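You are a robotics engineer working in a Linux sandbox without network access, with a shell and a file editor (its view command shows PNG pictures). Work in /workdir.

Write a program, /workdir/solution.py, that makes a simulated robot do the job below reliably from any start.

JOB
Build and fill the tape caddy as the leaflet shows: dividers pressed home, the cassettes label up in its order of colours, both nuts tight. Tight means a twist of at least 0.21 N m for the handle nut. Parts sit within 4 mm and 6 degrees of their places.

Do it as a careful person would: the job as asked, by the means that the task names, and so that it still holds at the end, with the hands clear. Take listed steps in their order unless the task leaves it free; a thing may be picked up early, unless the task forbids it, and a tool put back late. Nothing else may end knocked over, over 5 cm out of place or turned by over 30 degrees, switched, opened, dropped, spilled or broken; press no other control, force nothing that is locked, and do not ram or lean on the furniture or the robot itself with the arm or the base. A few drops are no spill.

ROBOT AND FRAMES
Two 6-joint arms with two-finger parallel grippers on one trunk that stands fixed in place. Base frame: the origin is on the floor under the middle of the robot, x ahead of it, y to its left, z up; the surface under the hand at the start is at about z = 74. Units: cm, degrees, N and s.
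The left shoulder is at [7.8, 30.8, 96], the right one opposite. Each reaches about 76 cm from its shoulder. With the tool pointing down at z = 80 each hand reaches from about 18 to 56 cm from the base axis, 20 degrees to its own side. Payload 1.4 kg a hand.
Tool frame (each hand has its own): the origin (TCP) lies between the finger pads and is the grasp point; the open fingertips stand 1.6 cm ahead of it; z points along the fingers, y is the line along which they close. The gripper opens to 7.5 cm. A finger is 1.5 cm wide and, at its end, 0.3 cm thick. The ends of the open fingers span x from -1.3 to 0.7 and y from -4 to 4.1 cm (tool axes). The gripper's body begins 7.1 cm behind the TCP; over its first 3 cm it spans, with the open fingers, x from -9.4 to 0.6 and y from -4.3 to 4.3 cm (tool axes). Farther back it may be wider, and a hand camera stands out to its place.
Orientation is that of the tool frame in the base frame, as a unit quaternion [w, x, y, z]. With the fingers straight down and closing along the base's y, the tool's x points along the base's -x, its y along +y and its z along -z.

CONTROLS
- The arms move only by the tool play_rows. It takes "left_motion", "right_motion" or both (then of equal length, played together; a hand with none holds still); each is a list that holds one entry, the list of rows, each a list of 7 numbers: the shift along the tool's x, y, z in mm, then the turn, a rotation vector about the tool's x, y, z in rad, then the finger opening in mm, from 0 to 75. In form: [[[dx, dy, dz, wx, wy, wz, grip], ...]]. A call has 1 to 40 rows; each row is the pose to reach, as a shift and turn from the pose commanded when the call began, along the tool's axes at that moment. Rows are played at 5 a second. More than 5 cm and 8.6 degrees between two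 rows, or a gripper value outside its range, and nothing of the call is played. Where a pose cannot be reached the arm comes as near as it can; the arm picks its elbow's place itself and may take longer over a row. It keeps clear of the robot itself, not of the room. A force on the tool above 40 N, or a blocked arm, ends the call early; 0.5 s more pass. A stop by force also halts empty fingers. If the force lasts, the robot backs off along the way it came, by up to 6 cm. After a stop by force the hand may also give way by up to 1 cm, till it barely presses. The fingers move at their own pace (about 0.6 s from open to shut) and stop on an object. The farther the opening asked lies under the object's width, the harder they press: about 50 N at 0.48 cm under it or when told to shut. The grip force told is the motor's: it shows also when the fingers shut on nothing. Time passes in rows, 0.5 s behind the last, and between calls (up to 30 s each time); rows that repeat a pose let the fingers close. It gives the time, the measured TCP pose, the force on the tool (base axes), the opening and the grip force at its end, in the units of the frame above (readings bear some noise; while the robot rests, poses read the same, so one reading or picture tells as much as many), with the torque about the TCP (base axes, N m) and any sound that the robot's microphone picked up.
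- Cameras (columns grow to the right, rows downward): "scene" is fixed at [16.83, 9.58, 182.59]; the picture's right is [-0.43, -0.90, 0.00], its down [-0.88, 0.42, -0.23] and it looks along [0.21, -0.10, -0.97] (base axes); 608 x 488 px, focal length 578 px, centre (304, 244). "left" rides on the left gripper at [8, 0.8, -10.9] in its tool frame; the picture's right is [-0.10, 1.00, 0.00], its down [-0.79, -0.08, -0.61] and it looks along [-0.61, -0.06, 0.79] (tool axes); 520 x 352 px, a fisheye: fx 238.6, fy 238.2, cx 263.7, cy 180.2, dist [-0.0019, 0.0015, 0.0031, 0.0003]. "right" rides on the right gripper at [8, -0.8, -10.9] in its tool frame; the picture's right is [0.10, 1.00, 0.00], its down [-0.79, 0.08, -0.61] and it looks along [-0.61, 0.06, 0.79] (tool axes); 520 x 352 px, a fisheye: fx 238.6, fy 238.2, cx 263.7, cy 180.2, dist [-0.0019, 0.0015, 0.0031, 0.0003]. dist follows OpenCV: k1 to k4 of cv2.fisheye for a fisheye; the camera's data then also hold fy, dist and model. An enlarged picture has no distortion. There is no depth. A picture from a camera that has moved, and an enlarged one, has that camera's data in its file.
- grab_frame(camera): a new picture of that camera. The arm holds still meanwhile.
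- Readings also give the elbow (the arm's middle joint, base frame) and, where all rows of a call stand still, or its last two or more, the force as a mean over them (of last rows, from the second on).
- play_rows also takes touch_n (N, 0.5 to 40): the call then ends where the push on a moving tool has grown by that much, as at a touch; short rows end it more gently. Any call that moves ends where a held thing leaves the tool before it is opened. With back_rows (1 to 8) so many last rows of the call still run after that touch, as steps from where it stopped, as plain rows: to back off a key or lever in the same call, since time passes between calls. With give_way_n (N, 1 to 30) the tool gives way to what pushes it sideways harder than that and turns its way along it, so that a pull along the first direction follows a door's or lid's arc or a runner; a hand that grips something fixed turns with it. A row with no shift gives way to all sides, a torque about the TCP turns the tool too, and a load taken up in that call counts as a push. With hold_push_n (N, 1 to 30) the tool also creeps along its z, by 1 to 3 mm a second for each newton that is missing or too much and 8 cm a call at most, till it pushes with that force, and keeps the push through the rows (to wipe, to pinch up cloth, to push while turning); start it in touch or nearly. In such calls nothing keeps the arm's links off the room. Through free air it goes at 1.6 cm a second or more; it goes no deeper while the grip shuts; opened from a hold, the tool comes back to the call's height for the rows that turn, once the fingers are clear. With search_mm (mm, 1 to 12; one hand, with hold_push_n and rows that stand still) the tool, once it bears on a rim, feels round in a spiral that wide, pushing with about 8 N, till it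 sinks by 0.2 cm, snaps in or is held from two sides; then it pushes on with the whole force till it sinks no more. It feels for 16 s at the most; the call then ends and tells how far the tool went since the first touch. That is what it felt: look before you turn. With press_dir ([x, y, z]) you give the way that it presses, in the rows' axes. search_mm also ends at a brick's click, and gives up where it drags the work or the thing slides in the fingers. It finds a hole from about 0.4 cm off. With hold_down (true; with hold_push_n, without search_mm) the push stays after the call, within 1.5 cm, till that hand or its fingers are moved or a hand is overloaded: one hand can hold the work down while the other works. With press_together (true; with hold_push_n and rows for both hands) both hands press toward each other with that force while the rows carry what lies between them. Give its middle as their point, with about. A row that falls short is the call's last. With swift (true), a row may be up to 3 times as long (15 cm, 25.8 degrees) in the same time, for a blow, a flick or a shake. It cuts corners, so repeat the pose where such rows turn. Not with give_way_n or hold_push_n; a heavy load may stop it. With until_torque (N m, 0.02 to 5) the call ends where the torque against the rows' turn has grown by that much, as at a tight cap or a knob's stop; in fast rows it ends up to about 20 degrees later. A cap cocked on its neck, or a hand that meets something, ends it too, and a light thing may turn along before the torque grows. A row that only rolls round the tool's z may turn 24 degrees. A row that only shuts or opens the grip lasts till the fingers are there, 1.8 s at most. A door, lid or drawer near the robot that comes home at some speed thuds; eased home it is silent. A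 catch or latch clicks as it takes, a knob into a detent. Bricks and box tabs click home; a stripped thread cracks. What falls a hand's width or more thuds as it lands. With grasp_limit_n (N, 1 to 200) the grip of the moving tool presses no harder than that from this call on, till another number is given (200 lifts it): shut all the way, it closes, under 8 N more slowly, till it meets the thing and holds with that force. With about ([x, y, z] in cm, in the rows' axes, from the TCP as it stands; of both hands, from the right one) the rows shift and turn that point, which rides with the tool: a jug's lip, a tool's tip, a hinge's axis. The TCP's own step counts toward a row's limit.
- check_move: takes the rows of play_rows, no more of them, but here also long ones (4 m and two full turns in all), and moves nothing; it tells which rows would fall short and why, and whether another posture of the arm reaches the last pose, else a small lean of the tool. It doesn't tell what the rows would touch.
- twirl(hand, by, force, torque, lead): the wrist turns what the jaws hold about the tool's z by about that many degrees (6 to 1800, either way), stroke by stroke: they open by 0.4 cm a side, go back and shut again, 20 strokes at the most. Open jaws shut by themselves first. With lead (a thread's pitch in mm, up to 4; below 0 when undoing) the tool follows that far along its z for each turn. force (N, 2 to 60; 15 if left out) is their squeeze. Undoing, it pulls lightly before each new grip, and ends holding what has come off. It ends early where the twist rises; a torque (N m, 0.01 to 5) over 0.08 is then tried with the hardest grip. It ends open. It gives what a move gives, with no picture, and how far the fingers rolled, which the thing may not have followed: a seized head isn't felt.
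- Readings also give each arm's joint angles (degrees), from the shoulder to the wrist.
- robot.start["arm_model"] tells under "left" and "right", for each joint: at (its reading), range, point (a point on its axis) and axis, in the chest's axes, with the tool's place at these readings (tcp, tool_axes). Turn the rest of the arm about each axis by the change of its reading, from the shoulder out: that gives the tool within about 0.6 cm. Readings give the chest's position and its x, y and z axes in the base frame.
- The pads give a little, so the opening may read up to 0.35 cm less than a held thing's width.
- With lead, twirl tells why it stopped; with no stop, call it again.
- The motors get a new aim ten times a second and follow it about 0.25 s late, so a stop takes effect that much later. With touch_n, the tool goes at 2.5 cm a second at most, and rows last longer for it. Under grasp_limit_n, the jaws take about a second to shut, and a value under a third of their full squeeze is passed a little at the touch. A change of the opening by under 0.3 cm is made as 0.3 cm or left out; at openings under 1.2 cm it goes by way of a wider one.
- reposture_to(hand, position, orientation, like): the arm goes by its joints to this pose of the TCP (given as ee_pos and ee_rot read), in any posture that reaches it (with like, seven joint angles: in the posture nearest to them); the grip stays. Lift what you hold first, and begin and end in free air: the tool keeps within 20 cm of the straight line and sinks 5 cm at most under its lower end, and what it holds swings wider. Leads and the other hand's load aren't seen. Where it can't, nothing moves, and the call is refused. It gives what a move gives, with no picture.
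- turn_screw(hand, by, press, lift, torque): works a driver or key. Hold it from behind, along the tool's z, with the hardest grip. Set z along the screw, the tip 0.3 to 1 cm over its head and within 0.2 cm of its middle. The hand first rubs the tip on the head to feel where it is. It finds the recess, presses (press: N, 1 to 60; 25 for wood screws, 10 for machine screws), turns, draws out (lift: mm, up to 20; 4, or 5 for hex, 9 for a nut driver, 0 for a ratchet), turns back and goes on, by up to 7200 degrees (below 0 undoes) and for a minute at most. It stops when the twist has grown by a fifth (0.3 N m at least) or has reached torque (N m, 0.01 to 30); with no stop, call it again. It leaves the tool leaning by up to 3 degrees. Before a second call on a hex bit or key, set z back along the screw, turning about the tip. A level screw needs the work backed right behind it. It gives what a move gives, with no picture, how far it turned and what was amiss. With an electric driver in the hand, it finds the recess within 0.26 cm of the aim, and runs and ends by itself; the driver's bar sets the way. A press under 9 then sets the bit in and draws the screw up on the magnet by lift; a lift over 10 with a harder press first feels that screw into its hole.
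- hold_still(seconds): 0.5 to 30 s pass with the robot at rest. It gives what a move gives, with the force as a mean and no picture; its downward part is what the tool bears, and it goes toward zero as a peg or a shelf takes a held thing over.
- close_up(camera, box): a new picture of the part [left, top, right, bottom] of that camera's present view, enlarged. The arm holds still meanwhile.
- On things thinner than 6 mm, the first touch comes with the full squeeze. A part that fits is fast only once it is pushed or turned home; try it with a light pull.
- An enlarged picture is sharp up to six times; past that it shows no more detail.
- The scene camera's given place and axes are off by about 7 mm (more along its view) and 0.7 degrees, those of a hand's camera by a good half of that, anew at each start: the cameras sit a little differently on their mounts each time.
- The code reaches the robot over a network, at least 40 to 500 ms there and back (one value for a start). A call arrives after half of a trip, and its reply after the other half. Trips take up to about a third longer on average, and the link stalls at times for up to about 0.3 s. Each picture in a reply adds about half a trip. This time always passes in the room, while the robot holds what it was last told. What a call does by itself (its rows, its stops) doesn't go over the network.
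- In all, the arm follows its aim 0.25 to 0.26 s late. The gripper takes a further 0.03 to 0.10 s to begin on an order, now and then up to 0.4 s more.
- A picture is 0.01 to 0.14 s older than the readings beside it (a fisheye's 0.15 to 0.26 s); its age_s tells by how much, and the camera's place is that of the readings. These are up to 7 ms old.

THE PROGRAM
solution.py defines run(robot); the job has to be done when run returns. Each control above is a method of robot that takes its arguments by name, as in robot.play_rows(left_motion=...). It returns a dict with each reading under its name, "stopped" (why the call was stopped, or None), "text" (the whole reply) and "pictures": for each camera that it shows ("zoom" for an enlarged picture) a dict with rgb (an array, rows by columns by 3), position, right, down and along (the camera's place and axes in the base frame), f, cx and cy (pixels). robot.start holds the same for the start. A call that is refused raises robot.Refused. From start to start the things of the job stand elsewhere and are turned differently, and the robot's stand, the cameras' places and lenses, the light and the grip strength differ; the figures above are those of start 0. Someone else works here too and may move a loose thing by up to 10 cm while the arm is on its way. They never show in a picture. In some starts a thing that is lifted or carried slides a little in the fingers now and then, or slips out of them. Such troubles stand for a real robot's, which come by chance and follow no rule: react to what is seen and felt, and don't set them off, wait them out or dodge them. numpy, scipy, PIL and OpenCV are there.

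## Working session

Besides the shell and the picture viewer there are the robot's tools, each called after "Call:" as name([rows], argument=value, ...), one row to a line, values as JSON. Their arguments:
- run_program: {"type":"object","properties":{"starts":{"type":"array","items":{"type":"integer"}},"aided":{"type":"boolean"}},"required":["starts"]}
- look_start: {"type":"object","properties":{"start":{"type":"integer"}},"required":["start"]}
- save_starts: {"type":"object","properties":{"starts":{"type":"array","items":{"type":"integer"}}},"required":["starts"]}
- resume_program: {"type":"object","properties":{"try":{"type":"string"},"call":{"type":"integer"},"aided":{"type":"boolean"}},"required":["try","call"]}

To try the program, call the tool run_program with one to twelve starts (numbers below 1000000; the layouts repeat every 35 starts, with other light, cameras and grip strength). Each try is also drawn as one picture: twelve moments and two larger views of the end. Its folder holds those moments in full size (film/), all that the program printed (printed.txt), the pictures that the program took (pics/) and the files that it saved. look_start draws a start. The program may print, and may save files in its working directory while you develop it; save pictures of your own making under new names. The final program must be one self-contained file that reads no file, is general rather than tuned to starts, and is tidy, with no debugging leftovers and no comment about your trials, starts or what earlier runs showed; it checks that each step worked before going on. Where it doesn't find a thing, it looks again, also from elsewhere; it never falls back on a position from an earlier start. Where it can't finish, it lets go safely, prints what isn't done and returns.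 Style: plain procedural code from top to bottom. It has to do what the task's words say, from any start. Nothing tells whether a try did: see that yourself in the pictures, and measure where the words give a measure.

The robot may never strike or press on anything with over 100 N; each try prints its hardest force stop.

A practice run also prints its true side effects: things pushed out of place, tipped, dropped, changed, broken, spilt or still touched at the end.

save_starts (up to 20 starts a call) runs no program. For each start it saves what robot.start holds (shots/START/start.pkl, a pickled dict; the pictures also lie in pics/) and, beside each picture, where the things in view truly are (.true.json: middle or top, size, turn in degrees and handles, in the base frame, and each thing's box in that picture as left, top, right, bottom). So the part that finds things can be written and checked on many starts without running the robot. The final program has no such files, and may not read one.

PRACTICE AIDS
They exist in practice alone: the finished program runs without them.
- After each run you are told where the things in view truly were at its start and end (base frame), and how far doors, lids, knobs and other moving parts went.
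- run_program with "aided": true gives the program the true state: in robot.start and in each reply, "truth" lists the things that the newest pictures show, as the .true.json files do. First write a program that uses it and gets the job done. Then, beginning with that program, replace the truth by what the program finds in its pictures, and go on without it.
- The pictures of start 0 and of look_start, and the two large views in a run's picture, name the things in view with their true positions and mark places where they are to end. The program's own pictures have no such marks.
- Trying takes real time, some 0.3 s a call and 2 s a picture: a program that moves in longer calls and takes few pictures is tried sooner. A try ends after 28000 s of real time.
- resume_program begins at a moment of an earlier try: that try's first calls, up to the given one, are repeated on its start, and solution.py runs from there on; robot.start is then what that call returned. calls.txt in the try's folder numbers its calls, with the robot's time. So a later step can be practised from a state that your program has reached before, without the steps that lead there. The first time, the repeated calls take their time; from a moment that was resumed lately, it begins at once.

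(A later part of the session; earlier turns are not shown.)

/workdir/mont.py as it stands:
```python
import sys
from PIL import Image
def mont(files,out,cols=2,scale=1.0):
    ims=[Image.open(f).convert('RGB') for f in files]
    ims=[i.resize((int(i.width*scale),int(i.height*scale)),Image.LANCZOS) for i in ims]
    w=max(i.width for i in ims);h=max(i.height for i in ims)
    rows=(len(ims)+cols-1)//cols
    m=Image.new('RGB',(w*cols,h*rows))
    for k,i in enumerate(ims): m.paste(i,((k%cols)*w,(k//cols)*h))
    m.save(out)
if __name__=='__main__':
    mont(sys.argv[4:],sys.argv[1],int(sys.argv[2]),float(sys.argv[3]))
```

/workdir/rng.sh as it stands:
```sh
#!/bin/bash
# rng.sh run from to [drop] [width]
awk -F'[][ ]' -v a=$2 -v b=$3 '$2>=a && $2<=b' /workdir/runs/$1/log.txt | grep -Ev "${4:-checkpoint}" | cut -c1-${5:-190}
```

View /workdir/runs/054_start90/film.png

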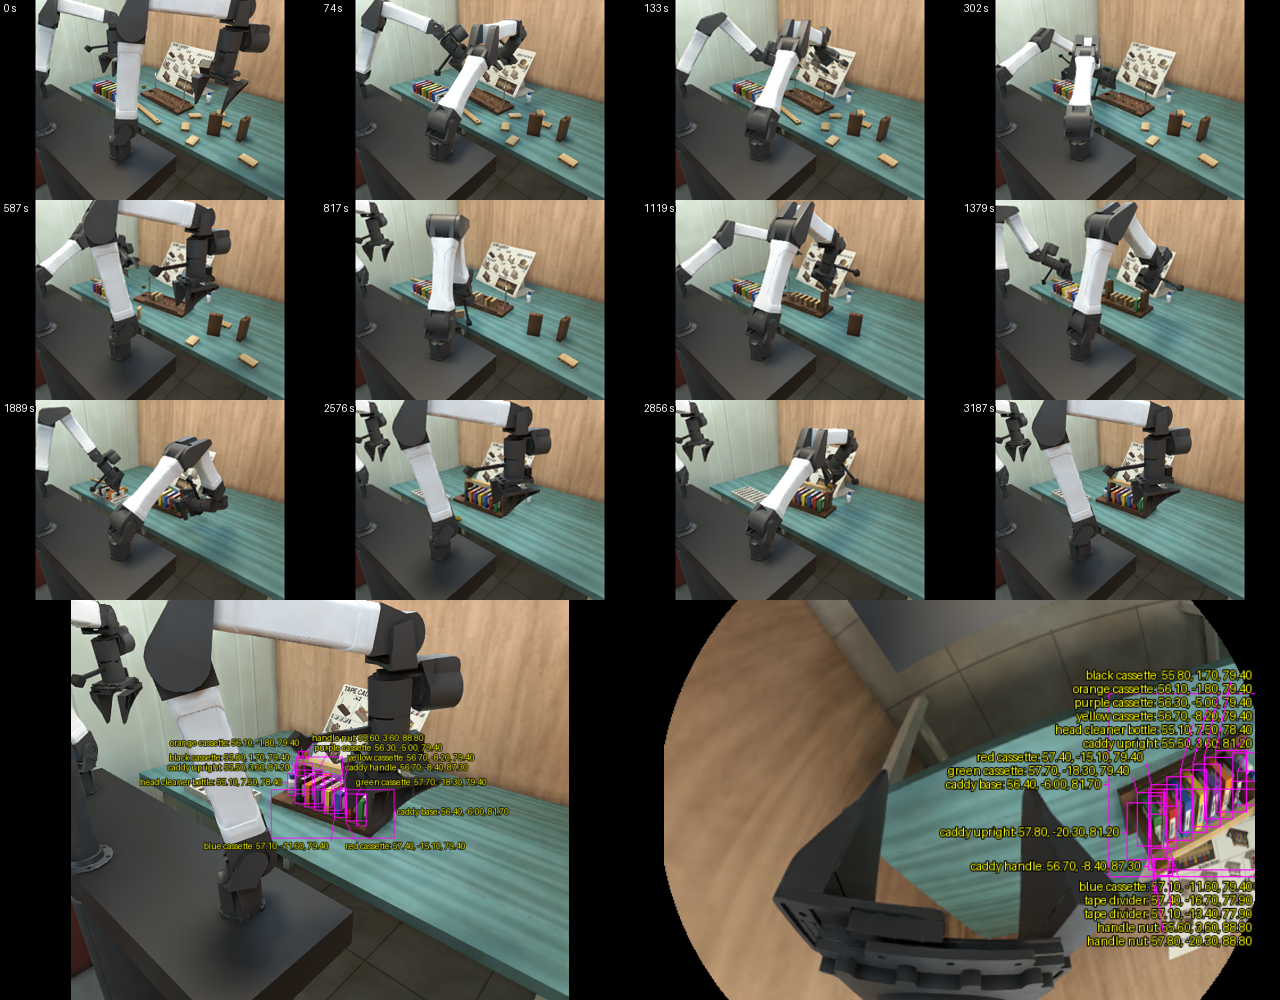

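```bash
cd /workdir && ./rng.sh 054_start69 86 158 "checkpoint|settled" 140 | grep -E " base|SHIFT|RELOC|DRAG|ANCHOR|PLAN" | cut -c1-120 | tail -32; echo; ./rng.sh 054_start69 790 900 "checkpoint|settled" 130 | grep -E " base|SHIFT|RELOC|DRAG|ANCHOR|PLAN|DONE|FITTED"; grep -n "def relocate" -A48 src/survey.py
```

```text
[88 142s 41] RELOCATE base scene [1. 1. 1. 1. 1. 1. 1. 1. 1. 1. 1. 1.]
[89 142s 41] track scene base share 0.937 95 surprise 0.0397 [-0.   -0.02 -0.   -0.01 -0.   -0.01] 
[89 142s 45] DRAG 9.62 4.5 3 ('left', array([[-0.57, -0.08,  0.82, 66.12],
[91 160s 46] track scene base share 0.929 84 surprise 0.186 [-0.02 -0.   -0.01 -0.01 -0.   -0.03] 
[92 160s 46] track left base share 0.37 46 surprise 2.17 [-0.05  0.09  0.04 -0.02 -0.09 -0.34] 
[93 160s 46] track scene base share 0.949 99 surprise 0.469 [ 0.01  0.    0.   -0.03  0.01  0.06] 
[94 163s 47] ANCHOR left [ 0.77 -0.83  0.95] [-6.  -2.2  3.6]
[96 164s 47] track left base share 0.65 346 surprise 1.7e+03 [ 3.63 -0.02 -0.1   0.19  0.04  0.34] WIDE
[97 164s 47] track scene base share 0.972 72 surprise 1.23 [ 0.02  0.03 -0.   -0.03  0.   -0.07] 
[101 168s 47] track left base share 0.676 352 surprise 1.94e+03 [ 3.5  -0.15 -0.08  0.17  0.13  0.2 ] WIDE
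[106 175s 47] gripped base 0 0.75
[109 179s 48] track scene base share 0.985 68 surprise 2.57 [ 0.56  0.3  -0.   -0.01  0.   -1.55] 
[111 183s 49] track right base share 0.81 63 surprise 1.57e+03 [ 3.36  0.06 -0.03 -0.06  0.29  0.1 ] WIDE
[112 183s 50] track scene base share 0.615 244 surprise 0.28 [ 0.    0.    0.01 -0.03  0.    0.14] 
[112 183s 52] PLAN divider 4 0 [('right', 6.0, [40.5, -22.5, 75.9]), ('right', 1.4, [67.2, -4.2, 77.9])]
[115 193s 52] track scene base share 0.659 211 surprise 0.0624 [ 0.    0.   -0.   -0.02 -0.   -0.02] 
[116 193s 53] track right base share 0.625 275 surprise 1.72 [-0.07 -0.06  0.03 -0.16  0.03 -0.17] 
[128 212s 54] track scene base share 0.635 211 surprise 0.0721 [ 0.    0.   -0.   -0.02 -0.   -0.01] 
[140 226s 55] track scene base share 0.649 211 surprise 0.0661 [ 0.   -0.   -0.   -0.02 -0.   -0.01] 
[140 226s 56] PLAN divider 4 0 [('right', 1.4, [67.2, -4.2, 77.9])]
[142 232s 56] track scene base share 0.645 211 surprise 0.0328 [ 0.   -0.   -0.   -0.02 -0.   -0.  ] 
[157 256s 58] track scene base share 0.944 125 surprise 1.84e+04 [ 3.51 -0.02  0.02  0.04  0.01 -0.05] WIDE
[158 256s 59] track scene base share 0.931 159 surprise 1.83e+04 [ 3.51 -0.    0.04  0.08 -0.03 -0.05] WIDE
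[158 256s 59] SHIFTED base

[790 1247s 233] track scene base share 0.977 44 surprise 0.148 [ 0.   -0.01 -0.01  0.    0.   -0.  ] 
[790 1247s 236] DRAG 9.62 0 -3 ('left', array([[-0.69,  0.18,  0.7 , 60.09],
[791 1247s 236] track scene base share 0.977 44 surprise 0.0565 [-0.   -0.01 -0.01  0.    0.   -0.  ] 
[792 1247s 236] track left base share 0.935 108 surprise 1.53 [ 0.05 -0.06  0.07 -0.13  0.   -0.11] 
[794 1264s 237] track left base share 0.919 124 surprise 3.8 [ 0.12  0.02 -0.07  0.08 -0.05  0.16] 
[797 1267s 237] track left base share 0.884 129 surprise 5.49 [-0.09  0.09 -0.04  0.1   0.07 -0.12] 
[800 1271s 237] gripped base 0.72 0.75
[805 1280s 249] RELOCATE base scene [0.7  0.7  0.7  0.69 0.69 0.69 0.68 0.68 0.68 0.68 0.68 0.68]
[806 1280s 249] track scene base share 1 47 surprise 0.0857 [ 0.01 -0.01 -0.01  0.   -0.    0.01] 
[806 1280s 252] DRAG 9.62 0 -3 ('left', array([[-0.69,  0.19,  0.7 , 60.54],
[808 1298s 253] track scene base share 0.788 66 surprise 0.06 [ 0.01 -0.   -0.01  0.   -0.    0.02] 
[809 1298s 254] track left base share 0.83 182 surprise 1.03e+03 [-3.21 -0.05  0.03 -0.04 -0.04  0.06] WIDE
[810 1298s 254] track scene base share 0.719 196 surprise 6.58e+03 [-3.36  0.03 -0.01  0.03 -0.01 -0.14] WIDE
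[810 1298s 254] SHIFTED base
[811 1298s 254] track scene base share 0.8 65 surprise 0.0471 [ 0.01 -0.   -0.01  0.   -0.   -0.01] 
[812 1298s 267] RELOCATE base scene [0.78 0.78 0.78 0.78 0.78 0.78 0.78 0.78 0.78 0.78 0.78 0.78]
[812 1298s 270] DRAG 9.62 0 -3 ('left', array([[-0.69,  0.19,  0.7 , 59.9 ],
[814 1317s 270] track scene base share 0.979 48 surprise 0.156 [-0.   -0.02 -0.01  0.01  0.   -0.02] 
[815 1317s 271] track left base share 0.903 72 surprise 0.695 [ 0.07  0.   -0.03  0.06 -0.05  0.15] 
[817 1320s 271] track left base share 0.857 126 surprise 3.49 [ 0.09 -0.   -0.    0.03 -0.    0.09] 
[820 1322s 271] track left base share 0.843 134 surprise 1.65 [-0.05 -0.    0.01  0.01  0.08 -0.05] 
[821 1325s 271] gripped base 0.72 0.75
[827 1335s 283] RELOCATE base scene [0.67 0.66 0.66 0.65 0.65 0.65 0.65 0.65 0.65 0.65 0.64 0.64]
[828 1335s 283] track scene base share 1 42 surprise 0.103 [ 0.   -0.01 -0.01  0.   -0.   -0.02] 
[828 1335s 286] DRAG 9.62 0 -3 ('left', array([[-0.69,  0.2 ,  0.69, 61.41],
[830 1352s 286] track scene base share 0.73 89 surprise 0.979 [ 0.05  0.01 -0.   -0.   -0.01  0.15] 
[831 1352s 287] track left base share 0.337 89 surprise 1.17 [-0.01 -0.02  0.04 -0.11 -0.04 -0.22] 
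[832 1352s 287] track scene base share 0.489 139 surprise 0.5 [ 0.02  0.   -0.    0.   -0.01 -0.04] 
[832 1352s 287] SHIFTED base
[833 1352s 287] track scene base share 0.719 89 surprise 0.389 [ 0.03 -0.   -0.    0.   -0.01  0.03] 
[834 1352s 299] RELOCATE base scene [0.79 0.79 0.79 0.79 0.79 0.79 0.79 0.79 0.79 0.79 0.79 0.79]
[834 1352s 302] DRAG 9.62 0 -3 ('left', array([[-0.69,  0.2 ,  0.69, 60.04],
[836 1370s 303] track scene base share 0.979 47 surprise 0.0264 [ 0.   -0.   -0.01  0.01  0.   -0.  ] 
[837 1370s 303] track left base share 0.92 75 surprise 1.08 [ 0.12  0.   -0.02  0.06 -0.08  0.14] 
[839 1373s 304] track left base share 0.888 125 surprise 3.42 [-0.09  0.05  0.01 -0.    0.08 -0.19] 
[842 1376s 304] track left base share 0.831 136 surprise 2.38 [ 0.06  0.01 -0.01  0.04 -0.    0.04] 
[843 1378s 304] gripped base 0.72 0.75
[850 1389s 315] RELOCATE base scene [0.7  0.7  0.7  0.7  0.7  0.7  0.7  0.7  0.7  0.69 0.69 0.69]
[851 1389s 315] track scene base share 1 39 surprise 0.0836 [ 0.   -0.01 -0.01  0.   -0.   -0.02] 
[852 1389s 316] track scene base share 1 39 surprise 0.0329 [ 0.   -0.   -0.01  0.   -0.   -0.01] 
[852 1389s 317] PLAN upright 1 0 [('right', 2.0, [56.5, -14.4, 81.2])]
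[855 1409s 317] track scene base share 0.663 202 surprise 54.6 [ 0.28 -0.04  0.   -0.02  0.    0.67] WIDE
[868 1424s 318] track scene base share 0.922 64 surprise 0.257 [-0.01 -0.01 -0.    0.   -0.01 -0.06] 
[871 1426s 318] track right base share 0.784 245 surprise 1.02e+03 [-3.25  0.06 -0.02  0.09 -0.06 -0.22] WIDE
[872 1426s 319] track scene base share 0.553 38 surprise 0.0324 [ 0.   -0.   -0.01 -0.    0.   -0.02] 
[873 1426s 319] track right base share 0.676 139 surprise 1.4 [ 0.14  0.07  0.   -0.   -0.12 -0.15] WIDE
[876 1430s 320] track right base share 0.827 255 surprise 3.05e+03 [-3.41 -0.15 -0.    0.07 -0.01 -0.29] WIDE
[877 1430s 320] track scene base share 0.609 64 surprise 929 [ 0.78 -0.06 -0.    0.01 -0.    0.94] WIDE
[877 1430s 320] SHIFTED base
[880 1432s 332] RELOCATE base scene [0.72 0.72 0.72 0.72 0.72 0.7  0.7  0.7  0.7  0.7  0.7  0.7 ]
[880 1432s 332] PLAN upright 1 0 [('right', 2.0, [56.4, -17.4, 81.2])]
[882 1446s 332] track scene base share 0.918 49 surprise 1.66 [-0.01  0.05 -0.01  0.01  0.01 -0.13] 
[885 1449s 333] track right base share 0.829 111 surprise 8.9 [-0.17 -0.07  0.01  0.1  -0.06 -0.7 ] 
[886 1449s 333] track right base share 0.877 81 surprise 1.13 [-0.   -0.    0.02 -0.02  0.04 -0.12] 
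[888 1450s 333] track right base share 0.77 113 surprise 4.08 [ 0.1   0.1   0.01  0.11 -0.13  0.03] 
[889 1450s 333] track right base share 0.935 77 surprise 1.38 [ 0.02  0.   -0.01  0.01  0.01 -0.09] 
[890 1450s 333] track scene base share 0.792 72 surprise 3.34 [-0.    0.03 -0.01  0.01  0.   -0.02] 
[891 1450s 333] track scene base share 1 39 surprise 7.1 [-0.    0.04 -0.01  0.01 -0.01 -0.12] 
[894 1462s 334] track left base share 0.883 77 surprise 1.73 [ 0.13 -0.05  0.02 -0.12 -0.1  -0.01] 
[895 1462s 334] track left base share 0.774 31 surprise 0.265 [-0.    0.    0.   -0.01  0.   -0.04] 
103:def relocate(name):
104-    """Find the base or the rack, with all that rides on it, wherever it was pushed to."""
105-    old, extra, sights, ROOM["unsure"] = VALUE[name], slack(name, 2.0, 8), [], 17.0
106-    for k, camera in enumerate(("scene", "scene") + HANDS * 2 + ("scene",)):
107-        span = range(-8, 9, 4) if k < 6 else range(-24, 25, 4)
108-        steps = [(shift([x, y, 0]), a * DEG) for x in span for y in span for a in (-20, 0, 20)]
109-        for hand in HANDS * (k in (1, 6)):
110-            step_aside(hand)
111-        if camera in HANDS and not view_from_above(camera, old[:3, 3] * [1, 1, 0] + TABLE * UP, sights):
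112-            continue
113-        pic, fits = snapshot(camera, corners_of(name), 200 if camera in HANDS else 65), []
114-        for step, angle in steps:
115-            VALUE[name] = step @ about(old[:3, 3], angle) @ old
116-            fits.append((fit_thing(pic, name, extra), VALUE[name]))
117-        marks = [fit["share"] * min(fit["count"] / 60, 1) for fit, _ in fits]
118-        log("RELOCATE", name, camera, np.sort(marks)[::-1][:12])
119-        if max(marks) > 0.62:
120-            fit, VALUE[name] = fits[np.argmax(marks)]
121-            loosen(name, extra)
122-            believe(fit)
123-            keep(pic, [name])
124-            ROOM["unsure"] = 0.0
125-            ROOM["moved"].discard(name)
126-            THING[name]["in sight"] = camera == "scene"
127-            return
128-        VALUE[name] = old
129-    raise LookupError("the %s is nowhere to be seen" % name)
130-
131-
132-def calibrate(hand):
133-    """Learn an arm's true geometry by looking at the base from several sides."""
134-    pics, sights, good = [], [], 0
135-    for _ in range(9):
136-        if good == 5 or not take_view(hand, corners_of("base"), (32, 42) if good < 2 else (24, 36),
137-                                      liking=unlike(sights), hidden=["base"]):
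138-            continue
139-        sights.append(sight_line(hand, where("base")[:3, 3]))
140-        pics.append(snapshot(hand))
141-        fit = fit_thing(pics[-1], "base")
142-        if fit["share"] < 0.6:
143-            wider = [fit_thing(pics[-1], "base", variances(cm, 2 * cm)) for cm in (1.0, 2.5)]
144-            fit = max(fit, *wider, key=lambda f: f["share"])
145-        log("calibrate", hand, fit["share"], fit["count"], fit["surprise"], fit["change"] * [1, 1, 1, 57, 57, 57])
146-        if fit["share"] > 0.5:
147-            believe(fit)
148-            good += 1
149-        keep(pics[-1], ["base"])
150-    return bool(pics) and calibrate_mount(hand, pics) and good >= 3
151-
```

```bash
cd /workdir && sed -n 1,102p src/survey.py; grep -n "def look" -A60 src/*.py | cut -d- -f3- | head -5; cat src/track.py
```

```text
# ---------------------------------------------------------------- the survey

DIVIDERS = ["divider %d" % k for k in range(1, 7)]
UPRIGHTS, NUTS = ["upright 1", "upright 2"], ["nut 1", "nut 2"]
LOOSE = ["leaflet", "base", "rack", "handle", "bottle"] + UPRIGHTS + DIVIDERS + NUTS


def find_missing(camera, names, by_shape=False):
    """Look for those of the things whose place is unknown."""
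    if any(name not in THING for name in names):
        pic, failed = snapshot(camera), set()
        for name in names if map_table(pic) else []:
            if name not in THING and name.split()[0] not in failed and not find_in(pic, name, by_shape):
                failed.add(name.split()[0])
        keep(pic, list(THING))


def step_aside(hand):
    """Swing an arm to where it hides least of the table from the scene camera."""
    x, y = np.meshgrid(np.arange(27, 70, 3.0), np.arange(-50, 52, 3.0))
    P = np.column_stack([x.ravel(), y.ravel(), np.full(x.size, TABLE + 1)])
    eye, now = where("scene camera")[:3, 3], ARM[hand]["joints"]
    q = np.radians(RANDOM.uniform([-125, -35, 85, 60, 90, 0], [-20, 15, 130, 80, 90, 0], (60, 6)))
    swing_out = PARK + np.multiply.outer(np.linspace(0.1, 1, 10), q - PARK)
    q = q[(posture_gap(hand, swing_out, obstacles()).min(0) > 2.5) & (tool_at(hand, q)[:, 2, 2] < -0.8)]
    cost = travel(now, q) / 3000
    for k, posture in enumerate(q):
        ARM[hand]["joints"] = posture
        cost[k] += np.mean(cast(eye, unit(P - eye), arm_solids(hand))[1] >= 0)
    ARM[hand]["joints"] = now
    return any(go(hand, posture) for posture in q[np.argsort(cost)[:3]])


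def nearer_hand(point):
    return HANDS[int(point[1] < 0)]


def unlike(sights):
    """A cost for lines of sight that are near earlier ones."""
    return lambda sight: sum(3 * np.exp(-np.sum((sight - earlier) ** 2, 1) / 0.3) for earlier in sights)


def sight_line(hand, point):
    return unit(point - where(hand + " camera")[:3, 3])


def view_from_above(hand, point, sights):
    patch = point + np.array([(x, y, 0) for x in (-7, 0, 7) for y in (-7, 0, 7)])
    there = take_view(hand, patch, (26, 36), liking=unlike(sights), hidden=list(THING), slopes=(40, 88))
    sights.append(sight_line(hand, point))
    return there


def confirm(name, camera):
    """Look at a part that was just found from another side too, and drop the find if it doesn't hold."""
    sights = [sight_line(camera, where(name)[:3, 3])]
    for hand in sorted(HANDS, key=lambda hand: hand != nearer_hand(where(name)[:3, 3])):
        if not ARM[hand]["held"] and take_view(hand, corners_of(name), (20, 32), liking=unlike(sights), hidden=[name]):
            verdict = look(hand, [name], border=40, ends=True)[name]
            log("confirm", name, verdict)
            if verdict is False:
                del THING[name]
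            elif name in COLOURS and np.linalg.norm(relative("rack", name)[0][:3, 3] - RACK_SLOTS, axis=1).min() < 0.8:
                attach(name, "rack")
            if verdict is not None:
                break


def search(names):
    """Look for things with every camera, from more and more places; for a lost part, first where it was last
    seen. Tells whether all were found."""
    before, near, sights = ROOM["unsure"], LAST_SEEN.get(names[0]), []
    ROOM["unsure"] = max(before, 11.0)
    spots = [np.array([x, y, TABLE]) for x in (58, 34) for y in (0, 25, -25, 45, -45)]
    if near is None:
        spots = [None] + spots[:3] + [None] + spots[3:] + [None] + spots[::-1]
    else:
        spots.sort(key=lambda spot: np.linalg.norm(spot - near))
        spots = [near, near, None] * 2 + spots + [near] * 3
    for k, spot in enumerate(spots):
        if all(name in THING for name in names):
            break
        if spot is None:
            camera = "scene"
            for hand in HANDS * (k > 2):
                step_aside(hand)
        else:
            camera = nearer_hand(spot) if k % 2 == 0 or abs(spot[1]) > 15 else other(nearer_hand(spot))
            camera = other(camera) if ARM[camera]["held"] else camera
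            if not view_from_above(camera, spot, sights if spot is near else []):
                continue
        missing, by_shape = [name for name in names if name not in THING], k > 4 and k % 3 != 1
        find_missing(camera, missing, by_shape)
        for name in missing:
            if name in THING and (by_shape or near is not None or name == "leaflet"):
                confirm(name, camera)
    ROOM["unsure"] = before
    return all(name in THING for name in names)


src/look.py:296:def look(camera, names, points=None, border=10, neighbours=False, ends=False):
    """Take a picture of the things and update them, and if asked all others in it. Gives track's verdicts."""
    pic = snapshot(camera, np.vstack([corners_of(name) for name in names]) if points is None else points, border)
    dump(pic, names)
    for name in names:


# ---------------------------------------------------------------- matching a model's edges to a picture

# The brown wood looks darker where it meets other things, which shade it.
EDGE_PAINT = dict(PAINT, brown=(108, 73, 55))


def expected_colour(solids, index, normal, directions, upward):
    """Log colours of what rays meet; rays that meet no solid and point down meet the table."""
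    paints = np.array([EDGE_PAINT.get(s["paint"], (np.nan,) * 3) for _, s in solids] + [PAINT["table"]], float)[index]
    paints[(index < 0) & (directions @ upward > -0.2)] = np.nan
    shade = np.where(index < 0, 1.0, np.clip(normal @ upward, -0.3, 1))[:, None]
    return np.log(paints * (np.array([0.52, 0.58, 0.6]) * (1 - shade) + shade) + 8)


def edge_samples(pic, T, shape, others, step=14.0):
    """The visible edge points of a body at T in the camera's frame, with the colour step to expect at each."""
    own = spread_out(shape, T)
    P, tangent, edge = [np.zeros((0, 3))], [np.zeros((0, 3))], [np.zeros(0, int)]
    for Ts, s in own:
        if s["edges"]:
            for p, t in outline(s, inv(Ts)[:3, 3], step * np.linalg.norm(Ts[:3, 3]) / pic["f"]):
                P.append(apply(Ts, p))
                tangent.append(t @ Ts[:3, :3].T)
                edge.append(np.full(len(p), len(edge)))
    P, tangent, edge = np.vstack(P), np.vstack(tangent), np.concatenate(edge)
    uv = project(pic, P)
    along = unit(project(pic, P + 0.01 * tangent) - uv)
    keep = (P[:, 2] > 2) & in_view(pic, uv, 3)
    P, uv, along, edge = P[keep], uv[keep], along[keep], edge[keep]
    across = along[:, ::-1] * [1, -1]
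    solids, n, dist = own + others, len(P), np.linalg.norm(P, axis=1)
    side = across * (1.2 + 0.04 * pic["f"] / dist)[:, None]
    directions = rays(pic, np.vstack([uv + side, uv - side, uv]))
    depth, index, normal = cast(np.zeros(3), directions, solids)
    robot = np.array([s["paint"] == "robot" for _, s in solids] + [False])[index] & (depth < np.tile(dist, 3) + 1.5)
    colour = expected_colour(solids, index, normal, directions, pic["up"])
    mine = (index >= 0) & (index < len(own))
    a, b = slice(0, n), slice(n, 2 * n)
    keep = (depth[2 * n:] > dist - 0.3 - 2 * dist / pic["f"]) & (mine[a] | mine[b]) & ~robot[a] & ~robot[b]
    change = colour[a] - colour[b]
    change += 1.5 * (change - change.mean(1, keepdims=True))
    size = np.linalg.norm(change, axis=1)
    keep &= ~((size < 0.05) & (np.sum(normal[a] * normal[b], 1) > 0.9))
    known = size > 0.25
    change = np.where(known[:, None], change / (size[:, None] + 1e-9), 0.0)
    return dict(X=apply(inv(T), P[keep]), across=across[keep], change=change[keep], known=known[keep],
                edge=edge[keep], dist=dist[keep])


def pixel_rates(pic, T, X):
    """Pixels of body points and how they move with the body's six degrees of freedom."""
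    uv = project(pic, apply(T, X))
    return uv, np.stack([(project(pic, apply(moved(T, d), X)) - uv) / 1e-4 for d in np.eye(6) * 1e-4], -1)


def step_strength(step, m):
    """How strongly relative colour steps (samples, places, rgb) look like the expected ones."""
    step = 2.5 * step - 0.5 * (step[..., :1] + step[..., 1:2] + step[..., 2:])
    signed = np.einsum("nkc,nc->nk", step, m["change"].astype(np.float32))
    return np.where(m["known"][:, None], signed, 0.7 * np.sqrt(np.einsum("nkc,nkc->nk", step, step)))


def coarse_match(pic, T, cov, sample):
    """Search the poses that cov allows for the one whose edges fit best, from blurred to sharp."""
    root, rng = np.linalg.cholesky(cov + 1e-12 * np.eye(6)), np.random.default_rng(0)
    T0, centre, width = T, np.zeros(6), 1.15 * np.eye(6)
    for _ in range(9):
        T = moved(T0, root @ centre)
        m = sample(T, 22.0)
        if len(m["X"]) < 4:
            return T
        some = rng.permutation(len(m["X"]))[:130]
        m = {k: v[some] for k, v in m.items()}
        uv, J = pixel_rates(pic, T, m["X"])
        draws = rng.standard_normal((600, 6)) @ width.T
        draws[0] = 0
        slide = (J @ root).astype(np.float32) @ draws.T.astype(np.float32)
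        scatter = np.median(np.linalg.norm(slide[:, :, :60], axis=1))
        if scatter < 2.2:
            return T
        sigma = 2.0 ** np.clip(np.round(np.log2(scatter / 4)), 0, 3)
        at, side = uv[:, None] + slide.transpose(0, 2, 1), 1.3 * sigma * m["across"][:, None]
        a, b = pick_pixels(smooth(pic, sigma), at + side), pick_pixels(smooth(pic, sigma), at - side)
        score = 60 * np.tanh(step_strength(2 * (a - b) / (a + b + 16), m) / 0.45).mean(0)
        best = draws[np.argsort(0.5 * np.sum((centre + draws) ** 2, 1) - score)[:14]]
        lead = 0.6 * best[0] + 0.4 * best[:4].mean(0)
        centre = centre + lead
        width = np.linalg.cholesky(0.55 * (best - lead).T @ (best - lead) / len(best) + 0.15 * width @ width.T)
    return moved(T0, root @ centre)


def edge_offsets(pic, T, m, reach):
    """How far across each edge sample the picture's edge lies, and how much it is to be trusted."""
    uv, J = pixel_rates(pic, T, m["X"])
    t = np.arange(-reach - 1.5, reach + 1.6, 0.5)
    along = m["across"][:, ::-1] * [-1, 1]
    at = uv[:, None] + t[:, None] * m["across"][:, None]
    profile = sum(pick_pixels(smooth(pic, 0.8), at + k * along[:, None]) for k in (-1.5, 0, 1.5)) / 3
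    strength = step_strength((profile[:, 4:] - profile[:, :-4]) / (profile.mean(1, keepdims=True) + 12), m)
    t, left, mid, right = t[3:-3], strength[:, :-2], strength[:, 1:-1], strength[:, 2:]
    peak = (mid >= left) & (mid > right) & (mid > 0.035)
    k = np.argmax(np.where(peak, np.sqrt(np.abs(mid)) * np.exp(-0.5 * (t / (0.7 * reach)) ** 2), 0), 1)
    i = np.arange(len(uv))
    bend = left[i, k] - 2 * mid[i, k] + right[i, k] - 1e-9
    found = t[k] + 0.25 * np.clip((left[i, k] - right[i, k]) / bend, -1, 1)
    trust = np.where(peak[i, k], np.clip(mid[i, k] / 0.15, 0, 1), 0.0)
    return found, trust, np.einsum("nc,ncd->nd", m["across"], J)


def match(pic, T0, cov, sample):
    """Fit a body's pose in the camera's frame. Gives the pose, its covariance, the share of edges found and
    their number. sample(T, step) gives the body's edge points."""
    T = coarse_match(pic, T0, cov, sample)
    prior = np.linalg.inv(cov + 1e-12 * np.eye(6))
    for reach in (7.0, 4.5, 3.0):
        m = sample(T, 12.0)
        if len(m["X"]) < 4:
            return T0, cov, 0.0, 0
        found, trust, J = edge_offsets(pic, T, m, reach)
        noise = np.hypot(0.35, 0.015 * pic["f"] / m["dist"])
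        weight = trust / np.maximum(np.bincount(m["edge"])[m["edge"]] / 3, 1) / noise ** 2
        d = np.zeros(6)
        for scale in (0.5, 0.35, 0.25, 0.2, 0.2):
            w = weight / (1 + ((found - J @ d) / np.maximum(scale * reach, 1.3 * noise)) ** 2) ** 2
            info = prior + J.T @ (J * w[:, None])
            d = np.linalg.solve(info, J.T @ (w * found) - prior @ offset(T0, T))
        T = moved(T, d)
    return T, np.linalg.inv(info), np.mean((np.abs(found - J @ d) < 0.6 + 1.8 * noise) & (trust > 0.3)), len(found)
```

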